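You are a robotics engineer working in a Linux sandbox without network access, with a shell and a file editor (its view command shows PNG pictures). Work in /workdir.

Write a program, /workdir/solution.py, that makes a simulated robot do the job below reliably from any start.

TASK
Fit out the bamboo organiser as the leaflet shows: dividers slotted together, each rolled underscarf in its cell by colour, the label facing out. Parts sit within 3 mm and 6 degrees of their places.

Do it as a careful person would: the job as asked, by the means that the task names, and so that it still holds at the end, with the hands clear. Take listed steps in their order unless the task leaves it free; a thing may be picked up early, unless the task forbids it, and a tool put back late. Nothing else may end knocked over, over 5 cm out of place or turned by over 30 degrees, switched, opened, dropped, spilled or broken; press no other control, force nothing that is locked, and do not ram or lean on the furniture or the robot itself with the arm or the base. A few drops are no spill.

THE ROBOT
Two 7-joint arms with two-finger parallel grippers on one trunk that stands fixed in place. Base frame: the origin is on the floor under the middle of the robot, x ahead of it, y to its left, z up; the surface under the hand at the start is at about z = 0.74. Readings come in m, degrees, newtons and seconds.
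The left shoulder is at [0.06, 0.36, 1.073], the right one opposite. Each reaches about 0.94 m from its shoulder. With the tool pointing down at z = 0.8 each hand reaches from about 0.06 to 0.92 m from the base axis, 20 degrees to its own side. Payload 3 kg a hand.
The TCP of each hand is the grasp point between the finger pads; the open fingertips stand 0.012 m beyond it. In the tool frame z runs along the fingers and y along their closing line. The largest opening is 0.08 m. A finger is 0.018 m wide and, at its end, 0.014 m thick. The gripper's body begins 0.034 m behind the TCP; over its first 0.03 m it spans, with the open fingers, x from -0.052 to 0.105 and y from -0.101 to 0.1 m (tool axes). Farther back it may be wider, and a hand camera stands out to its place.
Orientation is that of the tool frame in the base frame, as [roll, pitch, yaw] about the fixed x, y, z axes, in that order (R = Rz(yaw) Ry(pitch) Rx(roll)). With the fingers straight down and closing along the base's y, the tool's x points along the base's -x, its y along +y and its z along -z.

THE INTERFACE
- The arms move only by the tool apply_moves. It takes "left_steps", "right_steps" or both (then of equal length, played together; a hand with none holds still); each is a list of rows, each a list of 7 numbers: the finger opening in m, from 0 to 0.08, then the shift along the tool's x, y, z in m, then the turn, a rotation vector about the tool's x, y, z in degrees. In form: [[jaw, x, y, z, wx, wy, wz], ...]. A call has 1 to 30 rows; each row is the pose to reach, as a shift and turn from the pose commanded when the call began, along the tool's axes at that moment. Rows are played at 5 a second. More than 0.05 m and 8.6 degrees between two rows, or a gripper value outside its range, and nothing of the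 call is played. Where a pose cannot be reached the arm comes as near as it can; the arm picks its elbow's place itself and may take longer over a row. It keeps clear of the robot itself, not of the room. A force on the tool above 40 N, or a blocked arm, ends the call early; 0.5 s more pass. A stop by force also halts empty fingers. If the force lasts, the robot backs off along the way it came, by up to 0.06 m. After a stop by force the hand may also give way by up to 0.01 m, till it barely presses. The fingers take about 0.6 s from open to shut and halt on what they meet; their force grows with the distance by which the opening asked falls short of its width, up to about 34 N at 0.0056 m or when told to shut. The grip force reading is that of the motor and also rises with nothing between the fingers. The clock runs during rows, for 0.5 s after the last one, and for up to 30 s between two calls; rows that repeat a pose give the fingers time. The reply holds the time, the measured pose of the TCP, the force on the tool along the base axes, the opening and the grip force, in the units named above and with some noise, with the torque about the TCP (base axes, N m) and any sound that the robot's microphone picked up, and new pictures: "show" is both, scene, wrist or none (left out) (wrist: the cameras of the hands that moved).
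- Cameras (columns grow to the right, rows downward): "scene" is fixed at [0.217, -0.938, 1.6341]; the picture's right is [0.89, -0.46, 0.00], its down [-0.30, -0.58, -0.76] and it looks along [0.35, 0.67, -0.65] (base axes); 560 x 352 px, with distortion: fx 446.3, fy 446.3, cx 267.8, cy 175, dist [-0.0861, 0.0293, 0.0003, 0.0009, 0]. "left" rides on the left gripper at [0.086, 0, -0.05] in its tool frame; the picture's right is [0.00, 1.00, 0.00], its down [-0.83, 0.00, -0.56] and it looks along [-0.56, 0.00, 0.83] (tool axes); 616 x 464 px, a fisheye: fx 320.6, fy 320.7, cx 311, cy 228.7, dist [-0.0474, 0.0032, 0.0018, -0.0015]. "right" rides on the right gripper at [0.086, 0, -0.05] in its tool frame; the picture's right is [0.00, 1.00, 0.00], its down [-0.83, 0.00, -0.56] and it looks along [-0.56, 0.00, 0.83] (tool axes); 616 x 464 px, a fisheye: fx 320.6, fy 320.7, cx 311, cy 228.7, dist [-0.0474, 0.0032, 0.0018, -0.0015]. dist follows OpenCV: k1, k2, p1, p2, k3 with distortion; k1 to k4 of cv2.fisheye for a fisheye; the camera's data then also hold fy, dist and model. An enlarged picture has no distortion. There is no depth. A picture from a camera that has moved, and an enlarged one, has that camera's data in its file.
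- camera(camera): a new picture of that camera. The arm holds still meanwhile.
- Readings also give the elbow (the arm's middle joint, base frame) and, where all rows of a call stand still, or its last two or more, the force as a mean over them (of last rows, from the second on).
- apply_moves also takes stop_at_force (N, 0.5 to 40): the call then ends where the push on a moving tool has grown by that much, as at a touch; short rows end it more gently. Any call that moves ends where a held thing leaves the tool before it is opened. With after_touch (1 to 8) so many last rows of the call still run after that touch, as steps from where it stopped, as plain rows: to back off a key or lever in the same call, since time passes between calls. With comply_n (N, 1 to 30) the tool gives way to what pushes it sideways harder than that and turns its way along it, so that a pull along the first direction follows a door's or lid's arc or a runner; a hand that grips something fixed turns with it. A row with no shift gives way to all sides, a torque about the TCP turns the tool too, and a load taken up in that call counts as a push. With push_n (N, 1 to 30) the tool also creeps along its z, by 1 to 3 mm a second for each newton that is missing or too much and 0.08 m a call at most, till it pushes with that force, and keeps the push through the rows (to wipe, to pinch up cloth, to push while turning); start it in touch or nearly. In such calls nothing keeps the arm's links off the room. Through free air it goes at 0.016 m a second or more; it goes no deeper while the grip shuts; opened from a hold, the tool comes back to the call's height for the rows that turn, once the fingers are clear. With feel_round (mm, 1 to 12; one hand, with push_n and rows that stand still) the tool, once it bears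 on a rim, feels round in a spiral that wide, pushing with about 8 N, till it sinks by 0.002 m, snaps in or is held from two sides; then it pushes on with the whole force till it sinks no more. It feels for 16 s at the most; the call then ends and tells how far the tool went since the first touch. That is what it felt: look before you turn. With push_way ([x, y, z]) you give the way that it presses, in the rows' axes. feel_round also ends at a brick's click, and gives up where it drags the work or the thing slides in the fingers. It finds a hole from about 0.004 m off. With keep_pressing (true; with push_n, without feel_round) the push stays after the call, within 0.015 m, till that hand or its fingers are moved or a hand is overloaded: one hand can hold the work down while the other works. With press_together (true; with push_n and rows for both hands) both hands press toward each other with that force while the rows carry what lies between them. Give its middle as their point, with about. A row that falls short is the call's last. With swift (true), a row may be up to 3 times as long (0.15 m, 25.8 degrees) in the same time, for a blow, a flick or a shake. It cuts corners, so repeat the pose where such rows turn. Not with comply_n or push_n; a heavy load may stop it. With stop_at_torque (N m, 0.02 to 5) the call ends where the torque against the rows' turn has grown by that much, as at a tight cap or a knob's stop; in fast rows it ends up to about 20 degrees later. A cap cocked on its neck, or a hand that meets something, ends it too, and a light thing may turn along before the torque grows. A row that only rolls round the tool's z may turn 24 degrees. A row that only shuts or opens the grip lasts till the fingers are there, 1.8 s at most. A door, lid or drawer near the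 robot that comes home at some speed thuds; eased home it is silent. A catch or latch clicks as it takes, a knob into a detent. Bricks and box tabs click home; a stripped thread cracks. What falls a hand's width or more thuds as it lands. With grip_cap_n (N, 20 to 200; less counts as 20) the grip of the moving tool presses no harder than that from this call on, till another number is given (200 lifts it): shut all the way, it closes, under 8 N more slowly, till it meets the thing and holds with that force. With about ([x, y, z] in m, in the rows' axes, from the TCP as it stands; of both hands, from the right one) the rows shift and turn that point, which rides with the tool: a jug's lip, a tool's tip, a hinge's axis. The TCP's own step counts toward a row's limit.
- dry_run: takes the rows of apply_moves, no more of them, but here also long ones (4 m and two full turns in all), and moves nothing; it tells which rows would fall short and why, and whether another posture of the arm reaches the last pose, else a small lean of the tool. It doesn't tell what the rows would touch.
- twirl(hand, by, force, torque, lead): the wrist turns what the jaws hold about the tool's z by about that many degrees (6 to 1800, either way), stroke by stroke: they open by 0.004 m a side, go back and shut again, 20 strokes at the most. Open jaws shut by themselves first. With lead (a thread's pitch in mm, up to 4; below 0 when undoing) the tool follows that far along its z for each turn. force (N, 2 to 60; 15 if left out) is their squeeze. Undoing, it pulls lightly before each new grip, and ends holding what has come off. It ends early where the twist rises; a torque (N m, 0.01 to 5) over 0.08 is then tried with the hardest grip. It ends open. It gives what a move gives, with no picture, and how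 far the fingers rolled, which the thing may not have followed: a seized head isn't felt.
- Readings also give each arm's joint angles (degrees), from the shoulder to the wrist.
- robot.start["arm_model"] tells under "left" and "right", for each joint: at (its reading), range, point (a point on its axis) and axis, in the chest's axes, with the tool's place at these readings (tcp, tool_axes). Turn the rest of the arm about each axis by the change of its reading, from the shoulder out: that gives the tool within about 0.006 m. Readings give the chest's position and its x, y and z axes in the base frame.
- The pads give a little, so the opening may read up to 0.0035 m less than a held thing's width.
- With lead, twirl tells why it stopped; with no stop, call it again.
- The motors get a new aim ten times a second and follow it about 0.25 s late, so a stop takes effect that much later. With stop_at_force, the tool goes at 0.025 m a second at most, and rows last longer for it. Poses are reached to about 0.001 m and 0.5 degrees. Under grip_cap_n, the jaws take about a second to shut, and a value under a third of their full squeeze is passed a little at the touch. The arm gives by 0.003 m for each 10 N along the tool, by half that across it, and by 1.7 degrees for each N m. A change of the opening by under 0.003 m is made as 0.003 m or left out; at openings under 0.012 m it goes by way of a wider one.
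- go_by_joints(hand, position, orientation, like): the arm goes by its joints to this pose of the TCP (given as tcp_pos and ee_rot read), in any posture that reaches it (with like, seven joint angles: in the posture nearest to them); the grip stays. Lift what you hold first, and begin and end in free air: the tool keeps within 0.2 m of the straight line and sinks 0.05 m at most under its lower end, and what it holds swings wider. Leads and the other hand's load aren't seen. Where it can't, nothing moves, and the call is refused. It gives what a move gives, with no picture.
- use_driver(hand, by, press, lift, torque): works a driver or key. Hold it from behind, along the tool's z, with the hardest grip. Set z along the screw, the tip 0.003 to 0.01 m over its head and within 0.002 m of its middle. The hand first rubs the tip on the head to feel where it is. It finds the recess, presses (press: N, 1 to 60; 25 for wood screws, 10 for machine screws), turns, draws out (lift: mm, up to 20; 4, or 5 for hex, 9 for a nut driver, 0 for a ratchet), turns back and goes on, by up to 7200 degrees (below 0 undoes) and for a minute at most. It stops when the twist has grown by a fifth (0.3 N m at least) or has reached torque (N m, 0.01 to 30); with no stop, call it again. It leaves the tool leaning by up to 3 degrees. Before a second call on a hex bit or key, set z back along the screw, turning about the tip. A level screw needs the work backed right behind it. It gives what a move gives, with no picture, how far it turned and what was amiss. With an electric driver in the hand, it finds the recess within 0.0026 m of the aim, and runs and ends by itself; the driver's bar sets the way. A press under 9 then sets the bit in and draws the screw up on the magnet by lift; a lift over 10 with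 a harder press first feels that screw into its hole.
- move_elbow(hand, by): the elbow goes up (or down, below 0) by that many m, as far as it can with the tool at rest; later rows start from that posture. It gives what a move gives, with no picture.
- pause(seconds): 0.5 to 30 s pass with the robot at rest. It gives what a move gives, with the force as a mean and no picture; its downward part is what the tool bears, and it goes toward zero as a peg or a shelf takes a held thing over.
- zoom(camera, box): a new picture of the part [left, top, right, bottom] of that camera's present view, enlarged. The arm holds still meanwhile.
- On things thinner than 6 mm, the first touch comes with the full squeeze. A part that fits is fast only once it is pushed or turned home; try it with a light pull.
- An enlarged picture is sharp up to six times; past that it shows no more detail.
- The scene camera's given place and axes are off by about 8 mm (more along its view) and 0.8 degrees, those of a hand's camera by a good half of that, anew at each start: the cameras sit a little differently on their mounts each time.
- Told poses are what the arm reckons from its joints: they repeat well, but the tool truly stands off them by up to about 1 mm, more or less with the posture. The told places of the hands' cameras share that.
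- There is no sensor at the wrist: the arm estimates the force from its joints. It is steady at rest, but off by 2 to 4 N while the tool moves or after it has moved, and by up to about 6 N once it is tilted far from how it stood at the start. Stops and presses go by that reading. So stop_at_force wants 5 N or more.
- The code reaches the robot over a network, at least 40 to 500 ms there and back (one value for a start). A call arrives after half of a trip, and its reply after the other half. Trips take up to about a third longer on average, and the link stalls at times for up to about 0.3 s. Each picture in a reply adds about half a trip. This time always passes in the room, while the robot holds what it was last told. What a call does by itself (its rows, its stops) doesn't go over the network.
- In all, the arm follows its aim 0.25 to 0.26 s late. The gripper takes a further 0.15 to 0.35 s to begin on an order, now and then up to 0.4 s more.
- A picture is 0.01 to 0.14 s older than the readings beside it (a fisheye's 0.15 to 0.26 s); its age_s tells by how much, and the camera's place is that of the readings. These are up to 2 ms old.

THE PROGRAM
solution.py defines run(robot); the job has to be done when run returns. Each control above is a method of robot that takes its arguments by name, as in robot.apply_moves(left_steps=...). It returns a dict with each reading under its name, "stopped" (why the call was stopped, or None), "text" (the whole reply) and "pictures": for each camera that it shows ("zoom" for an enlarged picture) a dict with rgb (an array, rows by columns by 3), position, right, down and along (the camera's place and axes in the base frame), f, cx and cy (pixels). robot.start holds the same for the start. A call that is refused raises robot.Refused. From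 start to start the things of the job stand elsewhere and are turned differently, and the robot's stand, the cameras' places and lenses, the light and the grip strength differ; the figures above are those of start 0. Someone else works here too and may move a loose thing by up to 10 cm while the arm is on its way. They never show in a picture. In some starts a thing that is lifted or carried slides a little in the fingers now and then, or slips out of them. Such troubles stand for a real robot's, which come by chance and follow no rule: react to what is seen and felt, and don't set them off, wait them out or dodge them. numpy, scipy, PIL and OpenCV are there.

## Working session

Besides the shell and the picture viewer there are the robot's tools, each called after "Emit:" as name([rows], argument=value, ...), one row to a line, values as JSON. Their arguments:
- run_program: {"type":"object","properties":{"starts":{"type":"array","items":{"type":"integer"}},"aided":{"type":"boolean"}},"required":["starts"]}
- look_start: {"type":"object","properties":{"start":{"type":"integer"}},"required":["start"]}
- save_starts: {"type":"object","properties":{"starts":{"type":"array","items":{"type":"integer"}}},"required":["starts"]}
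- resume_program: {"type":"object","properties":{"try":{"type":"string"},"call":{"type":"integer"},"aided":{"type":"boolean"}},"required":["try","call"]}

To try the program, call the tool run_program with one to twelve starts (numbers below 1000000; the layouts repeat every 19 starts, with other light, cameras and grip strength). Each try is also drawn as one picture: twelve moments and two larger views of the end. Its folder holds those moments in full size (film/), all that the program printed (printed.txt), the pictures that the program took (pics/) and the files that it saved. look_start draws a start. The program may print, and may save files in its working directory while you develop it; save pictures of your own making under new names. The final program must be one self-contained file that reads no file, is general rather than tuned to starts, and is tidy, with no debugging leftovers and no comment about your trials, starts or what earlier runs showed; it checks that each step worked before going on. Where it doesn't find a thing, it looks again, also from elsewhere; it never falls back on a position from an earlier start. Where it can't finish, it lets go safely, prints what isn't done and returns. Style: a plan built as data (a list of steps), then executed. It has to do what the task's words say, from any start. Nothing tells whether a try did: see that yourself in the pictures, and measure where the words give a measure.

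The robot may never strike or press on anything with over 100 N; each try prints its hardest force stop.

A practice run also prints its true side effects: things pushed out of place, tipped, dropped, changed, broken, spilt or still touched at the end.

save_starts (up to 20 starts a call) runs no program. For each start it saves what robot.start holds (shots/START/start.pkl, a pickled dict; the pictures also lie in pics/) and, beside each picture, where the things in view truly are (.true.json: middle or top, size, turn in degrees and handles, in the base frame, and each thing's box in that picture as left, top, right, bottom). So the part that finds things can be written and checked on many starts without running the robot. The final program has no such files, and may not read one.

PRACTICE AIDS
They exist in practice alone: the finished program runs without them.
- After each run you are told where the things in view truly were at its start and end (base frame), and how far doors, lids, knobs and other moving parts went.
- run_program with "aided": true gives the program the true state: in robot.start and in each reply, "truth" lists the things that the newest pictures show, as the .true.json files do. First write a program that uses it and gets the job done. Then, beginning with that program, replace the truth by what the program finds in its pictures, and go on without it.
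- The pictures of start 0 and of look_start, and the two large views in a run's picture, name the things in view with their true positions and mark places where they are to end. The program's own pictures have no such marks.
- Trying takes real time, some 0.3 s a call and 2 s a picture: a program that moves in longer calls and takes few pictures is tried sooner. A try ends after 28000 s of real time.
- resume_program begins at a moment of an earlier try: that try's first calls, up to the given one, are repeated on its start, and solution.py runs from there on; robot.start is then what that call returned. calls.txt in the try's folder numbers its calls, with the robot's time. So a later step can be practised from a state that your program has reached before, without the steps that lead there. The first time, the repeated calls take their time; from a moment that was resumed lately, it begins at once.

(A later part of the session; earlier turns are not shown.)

```bash
cd /workdir; cat src/d_vis.py src/e_things.py
```

```text
# ---------------------------------------------------------------- seeing

class Outline:
    """Sample points on a shape's edges, each with its direction and the normals of the two faces there.

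    A crease shows when either face is turned to the eye, any other edge only as a contour.
    """

    def __init__(self, edges, spacing=4.0):
        self.edges, rows = edges, []
        for a, b, first, second, crease in edges:
            a, b = np.array(a, float), np.array(b, float)
            count = max(1, round(norm(b - a) / spacing)) if norm(b - a) > 4.5 or spacing > 3 else 3
            for share in (np.arange(count) + 0.5) / count:
                rows.append([a + share * (b - a), unit(b - a), first, second, [crease] * 3])
        rows = np.array(rows, float)
        self.points, self.ways, self.normals, self.crease = rows[:, 0], rows[:, 1], rows[:, 2:4], rows[:, 4, 0] > 0

    def shown(self, eye):
        facing = (self.normals * unit(eye - self.points)[:, None]).sum(-1) > 0
        return np.where(self.crease, facing.any(1), facing[:, 0] != facing[:, 1])


def block_edges(spans, crease=False):
    edges, axes = [], np.eye(3)
    for k, i, j in product(range(3), (0, 1), (0, 1)):
        u, v = (k + 1) % 3, (k + 2) % 3
        corner = axes[u] * spans[2 * u + i] + axes[v] * spans[2 * v + j]
        edges.append((corner + axes[k] * spans[2 * k], corner + axes[k] * spans[2 * k + 1],
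                      axes[u] * (2 * i - 1), axes[v] * (2 * j - 1), crease))
    return edges


def drawn_edges(corners, normal):
    return [(a, b, normal, normal, True) for a, b in zip(corners, corners[1:])]


def moved_edges(edges, pose):
    return [(*transform(pose, [a, b]), pose[:3, :3] @ first, pose[:3, :3] @ second, crease)
            for a, b, first, second, crease in edges]


def rectangle_edges(half_x, half_y, z):
    return drawn_edges([(i * half_x, j * half_y, z) for i, j in ((1, 1), (-1, 1), (-1, -1), (1, -1), (1, 1))], UP)


def ring(radius, z, sides=40):
    turn = np.linspace(0, 2 * np.pi, sides + 1)
    return np.c_[radius * np.cos(turn), radius * np.sin(turn), np.full(sides + 1, z)]


def cylinder_edges(radius, height, bevel):
    """The sides and both shoulders of a cylinder with bevelled ends."""
    corners, shoulder = ring(1, 0), UP * (height / 2 - bevel)
    facets, edges = unit(corners[1:] + corners[:-1]), []
    for a, b, out, following in zip(corners * radius, corners[1:] * radius, facets, np.roll(facets, -1, 0)):
        edges += [(a + shoulder, b + shoulder, out, unit(out + UP), True), (a - shoulder, b - shoulder, out, unit(out - UP), False),
                  (b - shoulder, b + shoulder, out, following, False)]
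    return edges


class View:
    """A hand camera's picture with the pose that it was taken from."""

    def __init__(self, picture, arm):
        self.arm, self.hand = arm, arm.pose
        u, _, v = np.linalg.svd(np.array([picture["right"], picture["down"], picture["along"]]).T)
        self.told = frame(*transform(self.hand, CAMERA_IN_HAND))
        self.told[:3, :3] = u @ v
        self.focal = np.array([picture["f"], picture.get("fy", picture["f"])])
        self.centre = np.array([picture["cx"], picture["cy"]])
        self.lens = np.r_[np.asarray(picture["dist"])[::-1], 1.0]
        self.log = np.log(cv2.GaussianBlur(picture["rgb"].astype(np.float32), (0, 0), 0.7) + 8)
        self.width = arm.width
        self.masked = None

    @property
    def camera(self):
        return self.told @ frame(*self.arm.mount)

    def pixels(self, points):
        """Where points given in the camera's frame appear."""
        across = np.maximum(norm(points[..., :2], axis=-1), 1e-9)
        angle = np.minimum(np.arctan2(across, points[..., 2]), 1.3)
        return points[..., :2] * (angle * np.polyval(self.lens, angle ** 2) / across)[..., None] * self.focal + self.centre

    def project(self, points):
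        return self.pixels(transform(inv(self.camera), points))

    def rays(self, pixels):
        flat = (pixels - self.centre) / self.focal
        angle = radius = norm(flat, axis=-1, keepdims=True).clip(1e-9, 1.15)
        for _ in range(6):
            angle = radius / np.polyval(self.lens, angle ** 2)
        return np.concatenate([unit(flat) * np.sin(angle), np.cos(angle)], -1) @ self.camera[:3, :3].T

    def clear(self, pixels):
        """Which pixels lie within the lens's circle and beside the hand itself."""
        if self.masked is None or not np.array_equal(self.masked[0], self.arm.mount):
            rows, columns = self.log.shape[:2]
            grid = np.mgrid[1.5:columns:4, 1.5:rows:4].T
            eye = self.camera[:3, 3]
            hand = hand_solid(self.width, with_camera=False).at(self.hand)
            free = ~hand.hides(eye + 200 * self.rays(grid.reshape(-1, 2)), eye, 1.0).reshape(grid.shape[:2])
            free &= norm(grid - self.centre, axis=-1) < 300
            free = cv2.erode(free.astype(np.uint8), np.ones((3, 3)), borderValue=0)
            self.masked = self.arm.mount.copy(), free > 0
        free = self.masked[1]
        return free[(pixels[..., 1] // 4).astype(int).clip(0, free.shape[0] - 1),
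                    (pixels[..., 0] // 4).astype(int).clip(0, free.shape[1] - 1)]

    def sees(self, points, solids=()):
        seen = self.clear(self.project(points))
        near = ~seen & (norm(points - self.hand[:3, 3], axis=1) < 45)
        if near.any():
            seen[near] = ~hand_solid(self.width, False).at(self.hand).hides(points[near], self.camera[:3, 3], -0.6)
        for solid in solids:
            if seen.any():
                seen[seen] = ~solid.hides(points[seen], self.camera[:3, 3], 0.7)
        return seen

    def sample(self, pixels):
        """The picture's logarithm at these pixels."""
        flat = pixels.reshape(-1, 2).astype(np.float32)
        rows = np.pad(flat, ((0, -len(flat) % 1024 + 1024), (0, 0))).reshape(-1, 1024, 2)
        values = cv2.remap(self.log, rows, None, cv2.INTER_LINEAR, borderMode=cv2.BORDER_REPLICATE)
        return values.reshape(-1, 3)[:len(flat)].reshape(pixels.shape[:-1] + (3,))

    def profiles(self, pixels, normals, reach):
        """The strength of edges that lie across each normal, at every half pixel out to the reach."""
        offsets = np.arange(-2 * reach, 2 * reach + 1)[:, None, None] / 2
        along = np.arange(-2.0, 3.0)[:, None] * (normals[:, ::-1] * [-1, 1])[:, None, None]
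        strips = np.exp(self.sample(pixels[:, None, None] + offsets * normals[:, None, None] + along)).mean(2)
        return 2 * norm(gaussian_filter1d(strips, 1.0, axis=1, order=1) / gaussian_filter1d(strips, 10.0, axis=1), axis=2)


def saturate(strength):
    return strength / (strength + 0.07)


@dataclass
class Fit:
    shift: np.ndarray
    support: float
    count: int
    error: np.ndarray


def fit(views, outline, relative, spread, solids=(), search=True):
    """Find the shift for which the outline lies on the edges in the pictures.

    relative(shift, view) is the outline's pose in the view's camera frame, and spread is how far
    each number of the shift may be expected to be off. Support is the share of the edges found.
    """
    spread = np.asarray(spread, float)
    free = np.flatnonzero(spread)
    shift = np.zeros(len(spread))

    def measure(reach=None):
        parts = []
        for view in views:
            pose = relative(shift, view)
            chosen = outline.shown(inv(pose)[:3, 3])
            chosen[chosen] = view.sees(transform(view.camera @ pose, outline.points[chosen]), solids)
            points = outline.points[chosen]
            pixels = view.pixels(transform(pose, points))
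            ways = unit(view.pixels(transform(pose, points + 0.2 * outline.ways[chosen])) - pixels)
            normals = ways[:, ::-1] * [-1, 1]
            slopes = [((view.pixels(transform(relative(shift + 0.01 * nudge, view), points)) - pixels) * normals).sum(1)
                      for nudge in np.diag(spread)[free]]
            parts.append((view, pixels, normals, 100 * np.transpose(slopes)))
        slopes = np.vstack([part[3] for part in parts])
        if len(slopes) < 6:
            return slopes, None
        reach = reach or int(np.clip(2.5 * np.percentile(norm(slopes, axis=1), 97), 4, 45))
        return slopes, np.vstack([view.profiles(pixels, normals, reach) for view, pixels, normals, _ in parts])

    for width in (1.0, 0.25) if search else ():
        slopes, profiles = measure(None if width == 1 else 8)
        if profiles is not None:
            shift[free] += best_shift(saturate(profiles), slopes * width) * width * spread[free]
    for _ in range(3):
        slopes, profiles = measure(4)
        if profiles is None:
            return Fit(shift, 0.0, 0, spread)
        offsets, strengths = nearest_peaks(profiles)
        step, prior = np.zeros(len(free)), shift[free] / spread[free]
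        for scale in (1.0, 0.6, 0.4, 0.4):
            weights = saturate(strengths) ** 2 / (1 + ((offsets - slopes @ step) / scale) ** 2) ** 2
            information = slopes.T @ (weights[:, None] * slopes) + np.eye(len(free))
            step = np.linalg.solve(information, slopes.T @ (weights * offsets) - prior)
        shift[free] += step * spread[free]
    found = (abs(offsets - slopes @ step) < 0.9) * np.clip(strengths / 0.06 - 0.3, 0, 1)
    error = spread.copy()
    error[free] *= np.sqrt(np.diag(inv(information)))
    return Fit(shift, float(found.mean()), len(found), error)


def best_shift(profiles, slopes):
    """Search ever more narrowly for the shift that puts the most edge strength under the samples."""
    random = np.random.default_rng(0)
    keep = random.permutation(len(slopes))[:400]
    profiles, slopes = profiles[keep], slopes[keep]
    middle, size = profiles.shape[1] // 2, slopes.shape[1]
    weights = norm(slopes, axis=1) / norm(slopes, axis=1).sum()
    typical = weights @ norm(slopes, axis=1)
    trials = np.vstack([np.zeros(size), 1.2 * random.standard_normal((2500, size))])
    for width in (0.3, 0.15, 0.08, 0.04, 0.02):
        smooth = gaussian_filter1d(profiles, max(0.5, width * typical), axis=1)
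        smooth -= gaussian_filter1d(profiles, 6 + 2 * width * typical, axis=1)
        smooth[:, [0, -1]] = 0
        columns = np.rint(middle + 2 * trials @ slopes.T).astype(int).clip(0, 2 * middle)
        scores = smooth[np.arange(len(slopes)), columns] @ weights * (1 - 0.01 * (trials ** 2).sum(1))
        best = trials[np.argsort(-scores)[:40]]
        trials = np.vstack([best, np.repeat(best, 30, 0) + 0.7 * width * random.standard_normal((1200, size))])
    return best[0]


def nearest_peaks(profiles):
    """For each profile, the offset in pixels and the strength of the edge that lies nearest its middle."""
    offsets = (np.arange(profiles.shape[1]) - profiles.shape[1] // 2)[1:-1] / 2
    left, here, right = profiles[:, :-2], profiles[:, 1:-1], profiles[:, 2:]
    peaks = here * ((here > left) & (here >= right))
    rows, best = np.arange(len(here)), np.argmax(saturate(peaks) * np.exp(-offsets ** 2 / 5), 1)
    fine = (left - right)[rows, best] / np.minimum((left + right - 2 * here)[rows, best], -1e-9)
    return offsets[best] + fine.clip(-1, 1) / 4, peaks[rows, best]


def locate(views, outline, pose, spread, solids=(), search=True, about=None):
    """Fit an outline's pose near a guess. The spread is for x, y, z, yaw, pitch and roll of the frame
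    given as about; by default that has the base's axes and lies at the guess."""
    about = frame(*pose[:3, 3]) if about is None else about
    rest = inv(about) @ pose
    result = fit(views, outline, lambda shift, view: inv(view.camera) @ about @ frame(*shift) @ rest, spread, solids, search)
    return about @ frame(*result.shift) @ rest, result


def colour_at(view, points, solids=()):
    """The typical colour at these points as logarithms, or None where most of them are hidden."""
    seen = view.sees(points, solids)
    return np.median(view.sample(view.project(points[seen])), 0) - view.arm.tint if seen.mean() > 0.5 else None


def colour_distance(a, b):
    """How unlike two colours are; brightness counts for less than hue."""
    brighter = (a - b).mean(-1, keepdims=True)
    return norm(a - b - 0.86 * brighter, axis=-1)


class Level:
    """The pictures laid onto a level plane, where the edges that lie at its height agree."""

    STEP = 2.0

    def __init__(self, views, height, area):
        self.height, self.corner = height, np.array([area[0], area[2]], float)
        grid = np.moveaxis(np.mgrid[area[0]:area[1]:self.STEP, area[2]:area[3]:self.STEP], 0, -1)
        self.points = np.dstack([grid, np.full(grid.shape[:2], height)])
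        edges, weight, colour = 0, 0, 0
        for view in views:
            pixels = view.project(self.points)
            picture = view.sample(pixels)
            steep = unit(view.camera[:3, 3] - self.points)[..., 2]
            seen = view.clear(pixels) * np.clip(4 * steep - 1.4, 0, 1)
            slope = cv2.Sobel(picture, cv2.CV_32F, 0, 1) + 1j * cv2.Sobel(picture, cv2.CV_32F, 1, 0)
            doubled = (slope ** 2).sum(-1) / 16
            edges = edges + seen * np.exp(1j * np.angle(doubled)) * saturate(np.sqrt(abs(doubled))) ** 2
            weight, colour = weight + seen, colour + seen[..., None] * picture
        self.edges, self.seen = edges / (weight + 0.5), weight > 0.1
        self.colour = colour / np.maximum(weight, 1e-6)[..., None]

    def find(self, outline, yaws, count=1, apart=30.0):
        """The best places for an outline's level edges at this height, as (score, x, y, yaw)."""
        top = abs(outline.points[:, 2] - outline.points[:, 2].max()) < 3
        top &= abs(outline.ways[:, 2]) < 0.1
        border = int(norm(outline.points[top, :2], axis=1).max() / self.STEP)
        shape = [cv2.getOptimalDFTSize(n + border) for n in self.edges.shape]
        smooth = gaussian_filter1d(gaussian_filter1d(self.edges, 0.7, axis=0), 0.7, axis=1)
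        spectrum = fft2(smooth.astype(np.complex64), shape)
        scores = []
        for yaw in yaws:
            turn = frame(yaw=yaw)
            cells = np.rint(transform(turn, outline.points[top])[:, :2] / self.STEP).astype(int)
            ways = transform(turn, outline.ways[top])
            stencil = np.zeros(shape, np.complex64)
            np.add.at(stencil, tuple((cells % shape).T), -(ways[:, 0] + 1j * ways[:, 1]) ** 2 / top.sum())
            scores.append(ifft2(spectrum * np.conj(fft2(stencil))).real[:self.edges.shape[0], :self.edges.shape[1]])
        best, turn = np.max(scores, 0), np.argmax(scores, 0)
        peaks = np.argwhere((best == maximum_filter(best, int(2 * apart / self.STEP) + 1)) & (best > 0.02))
        return sorted(((float(best[i, j]), *self.points[i, j, :2], yaws[turn[i, j]]) for i, j in peaks), reverse=True)[:count]


# ---------------------------------------------------------------- the things

TABLE = 740.0
RIM = 50.0
HOLDER = 36.0


@dataclass
class Grip:
    """The hand's pose in a part's frame, the width between the pads, and how awkward it is."""
    pose: np.ndarray
    width: float
    cost: float


@dataclass
class Kind:
    """A shape with the turns that leave it unchanged, its grips, and its play once it is in its place."""
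    solid: Solid
    outline: Outline
    turns: np.ndarray = None
    grips: list = None
    play: tuple = None

    def underside(self, pose):
        solid = self.solid.at(pose)
        return (solid.centres[:, 2] - solid.halves @ abs(solid.directions[:, 2])).min()


@dataclass(eq=False)
class Thing:
    name: str
    kind: Kind
    pose: np.ndarray = None
    sure: bool = False
    home: "Thing" = None

    @property
    def solid(self):
        return self.kind.solid.at(self.pose)


@dataclass
class Hold:
    """A part with its pose in the hand's frame."""
    part: Thing
    pose: np.ndarray
    width: float


def divider_kind(length, strips):
    """A divider has a dark strip along its top, in pieces between its slots."""
    half = length / 2
    edges = [edge for edge in block_edges((-half, half, -2, 2, -15, 18)) if edge[0][0] == edge[1][0] and edge[0][2] < 0]
    edges += [edge for edge in block_edges((5 - half, half - 5, -2, 2, -20, 18)) if edge[0][0] != edge[1][0] and edge[0][2] < 0]
    for start, end in strips:
        edges += block_edges((start, end, -2.07, 2.07, 18, 20))
    grips = [Grip(frame(78 - half + aside, 0, 15, 0, pitch), 4, abs(pitch) / 5 + aside / 10)
             for aside in (0, 55) for pitch in (0, -10, -20, 10)]
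    return Kind(Solid.blocks((-half, half, -2, 2, -20, 20)), Outline(edges, 3.0), frames(0, 0, 0, (0, 180), 0, 0),
                grips, (0.4, 0.7, 4, 0.4, 3, 0))


LONG = divider_kind(187, [(-93.2, -36.3), (-27.7, 27.7), (36.3, 93.2)])
SHORT = divider_kind(160, [(-79.7, 79.7)])
LABEL = Kind(Solid.blocks((-30, 30, -0.75, 0.75, -23, 23)), Outline(block_edges((-30, 30, -0.75, 0.75, -23, 23), True), 2.0),
             frames(0, 0, 0, 0, 0, 0), [Grip(frame(yaw=yaw) @ frame(29.5, 0, 24), 1.5, 0) for yaw in (0, 180)],
             (1.5, 1, 4, 1, 5, 3))
ROLL = Kind(Solid.cylinder(22.5, 68), Outline(cylinder_edges(23.1, 68, 5.1)), frames(0, 0, 0, range(0, 360, 10), 0, 0),
            [Grip(frame(0, 0, 27, 0, pitch), 45, abs(pitch) / 10) for pitch in (0, -15, -30, 10, 20, 30)], (3, 3, 0, 0, 0, 0))
BOX = Kind(Solid.blocks((-102, 102, -88.5, 88.5, 0, 8), (-102, 102, -88.5, -80.5, 0, 50), (-102, 102, 80.5, 88.5, 0, 50),
                        (-102, -94, -88.5, 88.5, 0, 50), (94, 102, -88.5, 88.5, 0, 50), (-35, 35, -94, -88, 9, 36)),
           Outline(rectangle_edges(102, 88.5, 50) + rectangle_edges(94, 80.5, 50)))

RACK_SLOTS = {"first long divider": (LONG, frame(0, 76, 25)), "second long divider": (LONG, frame(0, 38, 25)),
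              "first short divider": (SHORT, frame(0, 0, 25)), "second short divider": (SHORT, frame(0, -38, 25)),
              "label": (LABEL, frame(0, -76, 28))}
RACK = Kind(Solid.blocks((-25, 25, -92, 92, 0, 5), (-25, 25, -92, -78, 0, 17), (-25, 25, 79, 92, 0, 17),
                         *((-25, 25, y + 3, y + 35, 0, 17) for y in (-76, -38, 0, 38))),
            Outline(rectangle_edges(25, 92, 17)))

SHEET_LEAN = frame(pitch=-26.8)
SHEET = Kind(Solid(transform(SHEET_LEAN, [[0, 0, 150]]) + [90, 0, 0], np.array([[100.0, 216, 155]]),
                   np.array([[1, 0, 0], [0, 1, 0], SHEET_LEAN[:3, 2]])),
             Outline(moved_edges(drawn_edges([(0, 210, 297), (0, 210, 0), (0, -210, 0), (0, -210, 297)], [-1, 0, 0]),
                                 SHEET_LEAN), 6.0))

COLOURS = {"white": (0.49, 0.61, 0.56), "tan": (0.40, 0.39, 0.18), "brown": (-0.21, -0.33, -0.48),
           "pink": (0.42, 0.30, 0.31), "red": (0.18, -0.38, -0.36), "purple": (-0.13, -0.22, 0.13),
           "green": (-0.32, 0.04, -0.24), "blue": (-0.36, -0.07, 0.23), "black": (-0.47, -0.34, -0.34)}
ROLL_RIM = Outline(drawn_edges(ring(22, 0), UP))
ROLL_END = np.array([(x, y, 33.0) for x, y in product(range(-15, 16, 3), repeat=2) if x * x + y * y < 260])


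def line(length):
    return Outline(drawn_edges([(0, -length / 2, 0), (0, length / 2, 0)], UP))
```

```bash
cd /workdir; cat src/f_table.py src/g_move.py
```

```text
# ---------------------------------------------------------------- what is where

class Table:
    """What is known of the things on the table, and how it is read from pictures."""

    def __init__(self, arms):
        self.arms = arms
        self.fixtures = [Solid.blocks((150, 1400, -1200, 900, 600, TABLE - 3))]
        self.box, self.rack = Thing("box", BOX), Thing("rack", RACK)
        self.plates = [Thing(name, kind, home=self.rack) for name, (kind, _) in RACK_SLOTS.items()]
        self.rolls = [Thing(f"{colour} roll", ROLL) for colour in COLOURS]
        self.colours = dict(zip(self.rolls, np.array(list(COLOURS.values()))))
        self.parts = {part.name: part for part in self.plates + self.rolls}

    def things(self, *without):
        """The things that are known to stand on the table."""
        left_out = [*without, *(arm.held.part for arm in self.arms if arm.held)]
        return [thing for thing in (self.box, self.rack, *self.parts.values()) if thing.sure and thing not in left_out]

    def solids(self, *without):
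        return [thing.solid for thing in self.things(*without)] + [
            arm.held.part.kind.solid.at(arm.pose @ arm.held.pose)
            for arm in self.arms if arm.held and arm.held.part not in without]

    def settle(self, thing, pose):
        """Note a thing's pose; what stands in it goes along."""
        for part in self.parts.values():
            if part.home is thing:
                part.pose = pose @ inv(thing.pose) @ part.pose
        thing.pose, thing.sure = pose, True

    def find_box(self, views):
        """The box's pose up to a half turn, from its rim."""
        for score, x, y, yaw in Level(views, TABLE + 50, (330, 950, -250, 450)).find(BOX.outline, np.arange(0, 180, 2.0)):
            if score > 0.27:
                return frame(x, y, TABLE, yaw)
        raise Setback("the box is not to be seen")

    def calibrate(self, arm, views, trust):
        """Find how the hand's camera sits on its mount, and the box with it, from views of the rim."""
        box = self.box.pose
        rows, sides = [np.diag(1 / np.r_[trust, trust, 0.01, 8, 8, 8])], [np.zeros(6)]
        for view in views:
            pose, result = locate([view], BOX.outline, box, (10, 10, 10, 1.5, 0, 0))
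            if result.support > 0.6:
                weight = 1 / (0.5 + norm(result.error[:3])) ** 2
                rows.append(weight * np.c_[np.eye(3), -view.told[:3, :3]])
                sides.append(weight * (pose - box)[:3, 3])
        shifts = np.linalg.lstsq(np.vstack(rows), np.concatenate(sides), rcond=None)[0]
        box, arm.mount = frame(*shifts[:3]) @ box, arm.mount + np.r_[shifts[3:], 0, 0, 0]
        for spread, search in ((1.0, True), (3.0, False), (3.0, False)):
            mount = arm.mount
            result = fit(views, BOX.outline,
                         lambda shift, view: inv(view.told @ frame(*mount + shift[:6])) @ box @ frame(*shift[6:]),
                         spread * np.array([2, 2, 2, 0.4, 0.4, 0.4, 1.5, 1.5, 0, 0.7]), search=search)
            box, arm.mount = box @ frame(*result.shift[6:]), mount + result.shift[:6]
        if result.support < 0.65:
            raise Setback(f"the {arm.side} camera's views of the box do not agree")
        self.settle(self.box, box)

    def find_holder(self, views):
        """Turn the box's frame so that the wall with the brass posts of the label holder lies toward -y."""
        xs = np.arange(-44, 45)
        patch = np.array([[(x, -93, z) for z in range(16, 33, 2)] for x in xs], float)
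        evidence = {}
        for yaw in (0, 180):
            side = self.box.pose @ frame(yaw=yaw)
            points = transform(side, patch)
            facing = [(-unit(transform(inv(side), view.camera[:3, 3]) - patch[44, 4])[1], view) for view in views
                      if view.sees(points.reshape(-1, 3), self.solids(self.box)).all()]
            square, view = max(facing, key=lambda pair: pair[0], default=(0, None))
            if square > 0.28:
                warmth = view.sample(view.project(points)).mean(1) @ [1, 0, -1]
                evidence[yaw] = warmth[abs(abs(xs) - 30) < 4].mean() - warmth[abs(abs(xs) - 30) > 8].mean() - 0.17
        if not evidence or len(evidence) == 2 and evidence[0] * evidence[180] > 0:
            raise Setback("the label holder is not to be seen")
        if evidence.get(180, 0) > evidence.get(0, 0):
            self.box.pose = self.box.pose @ frame(yaw=180)

    def find_fixtures(self, views):
        """The standing leaflet, and the walls at the table's far and left edges."""
        level = Level(views, TABLE, (350, 1250, -500, 800))
        feet = (frame(x, y, TABLE, yaw) for _, x, y, yaw in level.find(line(420), np.arange(-16.0, 17), 20, 40) if 700 < x < 1100)
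        fits = (locate(views, SHEET.outline, foot, (4, 25, 0, 1, 0, 0)) for foot in feet)
        sheet = next((pose for pose, result in fits if result.support > 0.33), None)
        if sheet is None:
            raise Setback("the leaflet is not to be seen")
        far = [x for _, x, _, _ in level.find(line(140), [0], 300) if x > sheet[0, 3] + 170]
        left = [y for _, _, y, _ in level.find(line(500), np.arange(86.0, 95), 20, 60) if y > 400]
        if not (far and left):
            raise Setback("the table's edges are not to be seen")
        self.fixtures[1:] = [SHEET.solid.at(sheet), Solid.blocks((far[0] - 10, 1500, -1200, 900, 600, 2000)),
                             Solid.blocks((0, 1500, left[0] - 6, 1200, 600, 2000))]
        for arm in self.arms:
            arm.elbow_limit = left[0] - 135

    def find_rack(self, views):
        """The rack by the plates that still stand in it."""
        plates = [plate for plate in self.plates if plate.home is self.rack]
        tops, whole = ([edge for plate in chosen for edge in moved_edges(plate.kind.outline.edges, RACK_SLOTS[plate.name][1])]
                       for chosen in ([plate for plate in plates if plate.kind is not LABEL] or plates, plates))
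        tops, whole = Outline(tops, 3.0), Outline(whole + RACK.outline.edges, 3.0)
        level = Level(views, TABLE + tops.points[:, 2].max(), (300, 1000, 0, 680))
        trials = [locate(views, whole, frame(x, y, TABLE, yaw), (3, 3, 0, 1, 0, 0))
                  for _, x, y, yaw in level.find(tops, np.arange(-180, 180, 2.0), 4, 15)]
        pose, result = max(trials, key=lambda trial: trial[1].support, default=(None, None))
        if not result or result.support < 0.45:
            raise Setback("the rack is not to be seen")
        self.rack.pose, self.rack.sure = pose, True
        for plate in plates:
            plate.pose, plate.sure = pose @ RACK_SLOTS[plate.name][1], True

    def roll_colour(self, views, pose, solids=()):
        colours = [colour_at(view, transform(pose, ROLL_END), solids) for view in views]
        colours = [colour for colour in colours if colour is not None]
        return np.median(colours, 0) if colours else None

    def upright_rolls(self, views, area, count, floor=TABLE):
        """The poses and colours of things that look like a standing roll and are not known yet."""
        found, taken = [], self.fixtures[1:] + self.solids()
        for _, x, y, _ in Level(views, floor + 64, area).find(ROLL_RIM, [0], count + 20, 18):
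            pose = frame(x, y, floor + 34)
            if len(found) < count and ROLL.solid.gaps(pose[None], taken)[0] > -10:
                pose, result = locate(views, ROLL.outline, pose, (2, 2, 0, 0, 0, 0), taken)
                colour = self.roll_colour(views, pose)
                if result.support > 0.42 and colour is not None:
                    found.append((pose, colour))
                    taken.append(ROLL.solid.at(pose))
        return found

    def find_rolls(self, views):
        """All nine rolls, named by their colours, and with them each camera's tint."""
        for roll in self.rolls:
            roll.sure = False
        found = self.upright_rolls([view for view in views if view.arm.side == "right"], (270, 1000, -470, 250), 9)
        if len(found) < 9:
            raise Setback(f"only {len(found)} of the rolls are to be seen")
        poses, colours = map(np.array, zip(*found))
        palette = np.array(list(COLOURS.values()))
        distances = colour_distance(palette[:, None], colours - colours.mean(0))
        for roll, match in zip(self.rolls, linear_sum_assignment(distances ** 2)[1]):
            roll.pose, roll.sure = poses[match], True
        if max(distances[linear_sum_assignment(distances ** 2)]) > 0.25:
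            raise Setback("the rolls' colours are not those of the leaflet")
        for arm in self.arms:
            own = [view for view in views if view.arm is arm]
            seen = [(self.roll_colour(own, roll.pose, self.solids(roll)), roll) for roll in self.rolls]
            arm.tint = arm.tint + np.median([colour - self.colours[roll] for colour, roll in seen if colour is not None], 0)

    def review_rolls(self, view):
        """Notice the rolls that no longer stand on the table where they did."""
        for roll in self.things():
            if (roll.kind is ROLL and not roll.home and roll.pose[2, 2] > 0.99
                    and unit(view.camera[:3, 3] - roll.pose[:3, 3])[2] > 0.55):
                colour = self.roll_colour([view], roll.pose, self.solids(roll))
                if colour is not None and colour_distance(colour, self.colours[roll]) > 0.15:
                    self.confirm(roll, [view], (2, 2, 0, 0, 0, 0), 0.4)

    def confirm(self, thing, views, spread, least=0.5, about=None):
        """Fit a thing near where it is believed to be. True if it is there."""
        pose, result = locate(views, thing.kind.outline, thing.pose, spread, self.solids(thing), about=about)
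        thing.sure = result.support > least
        if thing.sure:
            self.settle(thing, pose)
        return thing.sure


# ---------------------------------------------------------------- finding the way

CARRY_HEIGHT = 832.0
BACK_OFF = 50.0
SLIDE = 13.0


def raised(pose, by):
    return frame(z=by) @ pose


class Planner:
    """Chooses stances, viewpoints and routes that keep clear of everything on the table."""

    def __init__(self, table):
        self.table = table

    def gaps(self, arm, poses):
        """The least gap of the hand and its load at each pose."""
        obstacles = self.table.fixtures + self.table.solids(arm.held and arm.held.part)
        obstacles += [hand_solid(other.width).at(other.pose) for other in self.table.arms if other is not arm]
        gaps = hand_solid(arm.held.width if arm.held else max(arm.jaw, arm.width)).gaps(poses, obstacles)
        return np.minimum(gaps, arm.held.part.kind.solid.gaps(poses @ arm.held.pose, obstacles)) if arm.held else gaps

    def route(self, arm, goal):
        """The stops of a clear way to the goal, or None."""
        ways = sorted(product((0, 900, 960, 1030), (0, 60, 130, 220)), key=lambda way: max(way[0], 860) + way[1])
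        for margin, (height, pull) in product((15, 6), ways):
            stops = [frame(-pull, 0, max(0, height - pose[2, 3])) @ pose for pose in (arm.pose, goal)] + [goal]
            path = np.array([arm.pose, *arm.path(stops, 15, 6)])
            gaps = self.gaps(arm, path)
            steps = np.r_[0, np.cumsum(norm(np.diff(path[:, :3, 3], axis=0), axis=1))] / 8
            needed = np.minimum(margin, np.minimum(gaps[0] + steps, gaps[-1] + steps[-1] - steps)) - 1.5
            if (gaps >= needed).all() and arm.posture(path[1:])[1].min() > 3:
                return [stop for before, stop in zip([arm.pose] + stops, stops) if not np.allclose(before, stop)]
        return None

    def travel(self, arm, goal):
        stops = self.route(arm, goal)
        if stops is None:
            raise Setback(f"there is no clear way for the {arm.side} hand")
        if stops:
            arm.sweep(*stops)

    def look_at(self, arm, target, bearing, lean, distance):
        """A view of the target from as near to the given direction and distance as the arm can come."""
        changes = np.array(list(product(range(-90, 91, 15), range(-24, 17, 8), (0, 30, 70))), float)
        changes = changes[np.argsort(abs(changes) @ [1 / 15, 1 / 8, 1 / 40])]
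        bearings, leans, distances = (changes + [bearing, lean, distance]).T
        poses = frame(yaw=bearings, pitch=leans - 22)
        poses[:, :3, 3] = target + frame(yaw=bearings, pitch=leans)[:, :3, 2] * distances[:, None]
        poses = poses @ frame(*-CAMERA_IN_HAND)
        for pose in poses[(self.gaps(arm, poses) > 15) & (arm.posture(poses)[1] > 10) & (leans > -3)][:12]:
            stops = self.route(arm, pose)
            if stops:
                arm.sweep(*stops)
                return [arm.look()]
        return []

    def stance(self, arm, part, grip, poses, jaw, strict=False):
        """The cost of the easiest hand pose that holds the part by the grip at one of the poses, and that pose."""
        poses = (poses[:, None] @ part.kind.turns).reshape(-1, 4, 4)
        hands = poses @ grip.pose
        level = hands[:, 2, 2] > 0.5
        if not level.any():
            return np.inf, None
        poses, hands = poses[level], hands[level]
        lift = CARRY_HEIGHT - part.kind.underside(poses[0])
        stages = np.concatenate([hands, hands @ frame(z=BACK_OFF / 2), hands @ frame(z=BACK_OFF), raised(hands, lift)])
        gaps = hand_solid(jaw).gaps(stages, self.table.fixtures + self.table.solids(part)).reshape(4, -1).min(0)
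        across = -hands[:, 1, 3] * np.sign(arm.rest[1, 3])
        room, fits = np.full(len(hands), -1.0), (gaps > (3 if strict else 1)) & (across < (260 if strict else 280)) & (hands[:, 1, 3] > -500)
        if fits.any():
            room[fits] = arm.posture(stages[np.tile(fits, 4)])[1].reshape(4, -1).min(0)
        twist = abs(arm.numbers(hands)[:, 3] - arm.bearing(hands[:, :3, 3]))
        costs = 25 / np.maximum(gaps - 0.5, 0.5) + 40 / np.maximum(room, 1) + twist / 200 + np.maximum(across - 130, 0) / 20
        costs[room <= (7 if strict else 4)] = np.inf
        return costs.min() + grip.cost, hands[costs.argmin()]

    def way(self, part, start, goals):
        """The arm and grip that serve best both at the start and at one of the goals, or None."""
        ways = []
        for arm, grip in product(self.table.arms, part.kind.grips):
            cost, _ = self.stance(arm, part, grip, start[None], grip.width + 16, True)
            if cost < np.inf:
                ways.append((cost + self.stance(arm, part, grip, goals, grip.width + 10, True)[0], arm, grip))
        cost, arm, grip = min(ways, key=lambda way: way[0], default=(np.inf, None, None))
        return (arm, grip) if cost < np.inf else None

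    def free_spots(self, part, turned):
        """Poses for the part on the free table between the arms, the handiest first."""
        poses = frames(range(400, 641, 40), range(-200, 281, 40), TABLE - part.kind.underside(turned), 0, 0, 0) @ turned
        gaps = part.kind.solid.gaps(poses, self.table.fixtures[1:] + self.table.solids(part), 70)
        order = np.argsort(norm(poses[:, :2, 3] - [480, 0], axis=1) / 6 - gaps)
        return poses[order[gaps[order] > 25]]
```

```bash
cd /workdir; cat src/h_job.py
```

```text
# ---------------------------------------------------------------- the job

class Job:
    def __init__(self, robot):
        link = Link(robot)
        self.left, self.right = self.arms = Arm(link, "left"), Arm(link, "right")
        self.table = Table(self.arms)
        self.planner = Planner(self.table)
        self.views = [View(robot.start["pictures"][arm.side], arm) for arm in self.arms]

    def views_by(self, arm):
        return [view for view in self.views if view.arm is arm]

    def use(self, arm):
        """Send the other arm out of the way."""
        for other in self.arms:
            if other is not arm and norm(other.pose - other.rest) > 10:
                self.planner.travel(other, other.rest)
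        return arm

    def look_over_table(self, attempt):
        places = {self.right: [(400, -260), (680, -260), (660, -40), (400, -40)], self.left: [(540, 110), (560, 330)]}
        for arm, spots in places.items():
            self.use(arm)
            for x, y in spots:
                arm.sweep(frame(x - 30 * attempt, y - 20 * attempt, 1025 + 20 * attempt))
                self.views.append(arm.look())
        self.table.settle(self.table.box, self.table.find_box(self.views_by(self.left)))
        self.table.find_fixtures(self.views)

    def calibrate(self, side, attempt):
        arm, box = self.use(getattr(self, side)), self.table.box
        middle, yaw = transform(box.pose, [0, 0, 50]), numbers(box.pose)[3] + 25 * attempt
        wishes = {"left": [(yaw + 90, 36, 220), (yaw - 90, 36, 220), (yaw, 6, 200), (yaw + 180, 14, 190)],
                  "right": [(-30, 20, 200), (30, 36, 230), (120, 10, 200)]}[side]
        self.table.fixtures.append(Solid.blocks((150, 1400, -1200, 900, TABLE, CARRY_HEIGHT)))
        try:
            for wish in sorted(wishes, key=lambda wish: arm.numbers(frame(*middle, wish[0]))[3]):
                self.views += self.planner.look_at(arm, middle, *wish)
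        finally:
            self.table.fixtures.pop()
        self.table.calibrate(arm, self.views_by(arm), 20 if arm is self.left else 1)

    def take_stock(self, attempt):
        self.table.find_fixtures(self.views)
        self.table.find_rolls(self.views)
        self.table.find_rack(self.views_by(self.left))
        self.table.find_holder(self.views)

    def take(self, part, arm, grip):
        self.use(arm)
        arm.jaw = grip.width + 16
        for _ in range(3):
            cost, hand = self.planner.stance(arm, part, grip, part.pose[None], arm.jaw)
            if cost == np.inf:
                raise Setback(f"there is no room to take the {part.name}")
            self.planner.travel(arm, hand @ frame(z=BACK_OFF))
            view, before = arm.look(), part.pose
            self.table.review_rolls(view)
            if not (part.sure and self.table.confirm(part, [view], (2.5, 2.5, 0.3, 1, 0, 0), 0.4)):
                raise Setback(f"the {part.name} is not where it was")
            if norm((part.pose - before)[:3, 3]) < 3:
                break
        hand = part.pose @ inv(before) @ hand if part.kind is not ROLL else frame(*(part.pose - before)[:3, 3]) @ hand
        if arm.move(hand @ frame(z=BACK_OFF * 0.7), hand, stride=5, guard=8):
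            raise Setback(f"the fingers met something on their way to the {part.name}")
        arm.stay(0)
        if abs(arm.width - grip.width) > min(3.5, grip.width / 2):
            part.sure = False
            raise Setback(f"the fingers did not close on the {part.name}")
        in_hand = inv(arm.pose) @ hand @ inv(grip.pose)
        in_hand[1, 3] = 0
        arm.held, part.home = Hold(part, in_hand, grip.width), None
        arm.move(raised(arm.pose, CARRY_HEIGHT - part.kind.underside(part.pose)), stride=12)

    def sight(self, arm):
        """Take a picture and see in it whether the box and the rolls still stand where they did."""
        view = arm.look()
        self.table.review_rolls(view)
        if not self.table.confirm(self.table.box, [view], (1.5, 1.5, 0.3, 0.6, 0, 0)):
            raise Setback("the box is not where it was")
        return view

    def stance_for_load(self, arm, goals):
        held = arm.held
        cost, hand = self.planner.stance(arm, held.part, Grip(inv(held.pose), held.width, 0), goals, held.width + 10)
        if cost == np.inf:
            raise Setback(f"there is no room to put the {held.part.name} down")
        return hand

    def set_down(self, arm, goals):
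        hand, held = self.stance_for_load(arm, goals), arm.held
        self.planner.travel(arm, raised(hand, CARRY_HEIGHT - held.part.kind.underside(hand @ held.pose)))
        self.table.review_rolls(arm.look())
        arm.move(raised(hand, 15), stride=10, guard=8) or arm.move(raised(hand, -4), stride=3, guard=6)
        self.let_go(arm)

    def refit_hold(self, arm, view):
        """How a plate sits in the fingers; a slide or turn in them counts only where it is distinct."""
        held = arm.held
        start = pose = view.hand @ held.pose
        for spread in ((0.3, 1, 3, 0.7, 5, 0.5), (0.3, 0.5, 2, 0.4, 2, 0.3)):
            pose, result = locate([view], held.part.kind.outline, pose, spread, about=view.hand)
        change = numbers(inv(view.hand) @ pose @ inv(held.pose))
        if abs(change[4]) < 2 and abs(change[2]) < 3:
            pose, result = locate([view], held.part.kind.outline, start, (0, 1, 0, 0.5, 0, 0), about=view.hand)
        return inv(view.hand) @ pose if result.support > 0.45 else held.pose

    def put(self, arm, place):
        """Carry the held part over the box and lower it into its place."""
        held, box = arm.held, self.table.box
        kind = held.part.kind
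        place = inv(box.pose) @ self.stance_for_load(arm, (box.pose @ place)[None]) @ held.pose
        seat, side = kind.underside(place), np.sign(held.pose[0, 0])
        corner = frame(*kind.solid.halves[0, :3] * [side, 0, -1])

        def aim(height, along=0.0, across=0.0, tilt=0.0):
            """The hand's pose with the part's far lower corner at that height over the table."""
            offset = frame(side * along, across) @ corner @ frame(pitch=-side * tilt) @ inv(corner)
            return box.pose @ raised(place, height - seat) @ offset @ inv(held.pose)

        lower = self.lower_roll if kind is ROLL else self.lower_label if kind is LABEL else self.lower_divider
        self.planner.travel(arm, aim(CARRY_HEIGHT - TABLE))
        for attempt in range(5):
            if lower(arm, aim, seat, attempt):
                self.let_go(arm)
                held.part.home = box
                return
            arm.move(raised(arm.pose, aim(CARRY_HEIGHT - TABLE)[2, 3] - arm.pose[2, 3]), stride=6)
        raise Setback(f"the {held.part.name} does not go in")

    def lower_roll(self, arm, aim, seat, attempt):
        """True if the roll went down to its seat; it may hang lower in the fingers than it did."""
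        self.sight(arm)
        along = (0, 3, -3, 6, -6)[attempt]
        arm.move(aim(CARRY_HEIGHT - TABLE - 4, along))
        arm.move(aim(RIM - 12, along), aim(seat - 3), stride=3, guard=8)
        return arm.pose[2, 3] - aim(seat)[2, 3] < SLIDE

    def lower_divider(self, arm, aim, seat, attempt):
        """Dip the far end between its ribs, draw it against the wall, and let the near end follow."""
        arm.held.pose = self.refit_hold(arm, self.sight(arm))
        across = (0, 0, 0.8, -0.8, 0)[attempt]
        tilt = np.degrees(5.3 / arm.held.part.kind.solid.halves[0, 0])
        arm.move(aim(RIM + 12, -2.5, across, tilt), stride=8)
        if arm.move(aim(RIM - 7, -2.5, across, tilt), stride=2, guard=8):
            return False
        arm.move(aim(RIM - 7, 1.3, across, tilt), stride=1, guard=10)
        arm.move(aim(RIM - 8, 1.3, across), aim(RIM - 11, 0.5), stride=1, turn=0.7, guard=9) or arm.move(
            aim(seat - 3, 0.5), stride=3, guard=8)
        return arm.pose[2, 3] - aim(seat)[2, 3] < SLIDE

    def lower_label(self, arm, aim, seat, attempt):
        """Rest the label on the wall, which levels it and tells its height. Then dip the corner under the
        fingers into the holder, draw it against the post there, and let the other corner follow."""
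        held, view = arm.held, self.sight(arm)
        if attempt:
            held.pose = self.refit_hold(arm, view)
        arm.move(aim(RIM + 22, 0, 5.5), stride=8)
        if not arm.move(aim(RIM - 12, 0, 5.5), stride=2, guard=9):
            return False
        held.pose = inv(arm.pose) @ raised(arm.pose @ held.pose, aim(RIM)[2, 3] - arm.pose[2, 3])
        self.sight(arm)
        arm.move(aim(RIM + 4, 0, 5.5), aim(RIM + 4, -3, -2, 7), stride=4, turn=3)
        if arm.move(aim(HOLDER + 5, -3, -2, 7), aim(HOLDER + 5, -3, 1.2, 7), aim(HOLDER - 4, -3, 1.2, 7), stride=1.5, guard=8):
            return False
        arm.move(aim(HOLDER - 4, 2, 1.2, 7), stride=1, guard=10)
        if arm.move(aim(HOLDER - 5, 2, 1.2), aim(seat, 0.8, 0.4), stride=1, turn=1, guard=10):
            return False
        return angle_between(self.refit_hold(arm, arm.look())[:3, 0], held.pose[:3, 0]) < 6.5

    def let_go(self, arm):
        held, arm.held = arm.held, None
        held.part.pose = arm.pose @ held.pose
        arm.stay(max(held.width + 9, 12.2))
        arm.move(arm.pose @ frame(z=BACK_OFF), stride=10)

    def check(self, part, place, arm):
        """Whether the part is seen to sit in its place; a plate is also looked at from its side."""
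        table, views = self.table, [arm.look()]
        goal = table.box.pose @ place
        if part.kind is not ROLL:
            facing = numbers(goal)[3] + 90
            if part.kind is not LABEL:
                facing = min(facing, facing + 180, key=lambda yaw: abs(wrap(yaw - arm.bearing(goal[:3, 3]))))
            views += self.planner.look_at(arm, goal[:3, 3], facing, 30, 170)
        table.confirm(table.box, views, (1.5, 1.5, 0.3, 0.6, 0, 0))
        goal = part.pose = table.box.pose @ place
        table.confirm(part, views, part.kind.play, 0.35, goal)
        error = numbers(inv(goal) @ part.pose)
        note("check", part.name, part.sure, error.round(1))
        return part.sure and norm(error[:2]) < 2.2 and abs(error[2]) < 4.5 and abs(error[3:]).max() < 5

    def search(self, part):
        arm = min(self.arms, key=lambda arm: norm(arm.pose[:3, 3] - part.pose[:3, 3]))
        target, views = np.r_[part.pose[:2, 3], TABLE + 20], []
        self.table.fixtures.append(Solid.blocks((150, 1400, -1200, 900, TABLE, CARRY_HEIGHT + 20)))
        try:
            for turn, lean in ((0, 8), (80, 28), (-80, 28), (0, 34)):
                views += self.planner.look_at(self.use(arm), target, arm.bearing(target) + turn, lean, 240)
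        finally:
            self.table.fixtures.pop()
        if part.kind is ROLL:
            area = np.repeat(target[:2], 2) + [-160, 160, -160, 160]
            for pose, colour in self.table.upright_rolls(views, area, 3):
                if colour_distance(colour, self.table.colours[part]) < 0.15:
                    return self.table.settle(part, pose)
        raise Setback(f"the {part.name} is lost")

    def relay(self, part, goal):
        """Bring the part to a spot from which a hand can take it to the goal."""
        for spot in self.planner.free_spots(part, frame())[:12] if part.kind is ROLL else []:
            way = self.planner.way(part, part.pose, spot[None])
            if way and self.planner.way(part, spot, goal[None]):
                self.take(part, *way)
                return self.set_down(way[0], spot[None])
        raise Setback(f"neither hand can bring the {part.name} to its place")

    def fit_in(self, name, place, attempt):
        part, box = self.table.parts[name], self.table.box
        if not part.sure:
            self.search(part)
        put_at = raised(place, 14) if part.kind is LABEL else place
        while not (way := self.planner.way(part, part.pose, (box.pose @ put_at)[None])):
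            self.relay(part, box.pose @ put_at)
        self.take(part, *way)
        self.put(way[0], put_at)
        if not self.check(part, place, way[0]):
            raise Setback(f"the {name} does not sit in its place")

    def make_safe(self):
        for arm in self.arms:
            if arm.held:
                self.let_go(arm)

    def clear_hands(self, attempt):
        self.use(None)


@dataclass
class Step:
    name: str
    action: callable
    arguments: tuple = ()


LEAFLET = [("second long divider", frame(0, 27.5, 28)), ("first long divider", frame(0, -27.5, 28)),
           ("second short divider", frame(32, 0, 28, 90)), ("first short divider", frame(-32, 0, 28, 90)),
           *((f"{colour} roll", frame(x, y, 42))
             for y, row in ((55, ("green", "blue", "black")), (0, ("pink", "red", "purple")), (-55, ("white", "tan", "brown")))
             for x, colour in zip((-64, 0, 64), row)),
           ("label", frame(0, -90.3, 35))]

PLAN = [Step("look over the table", Job.look_over_table),
        *(Step(f"calibrate the {side} camera", Job.calibrate, (side,)) for side in ("left", "right")),
        Step("take stock of the parts", Job.take_stock),
        *(Step(f"fit the {name}", Job.fit_in, (name, place)) for name, place in LEAFLET),
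        Step("clear the hands", Job.clear_hands)]


def run(robot):
    job = Job(robot)
    for step in PLAN:
        for attempt in range(2):
            try:
                step.action(job, *step.arguments, attempt)
                break
            except Setback as setback:
                print(f"{step.name}: {setback}")
                job.make_safe()
```

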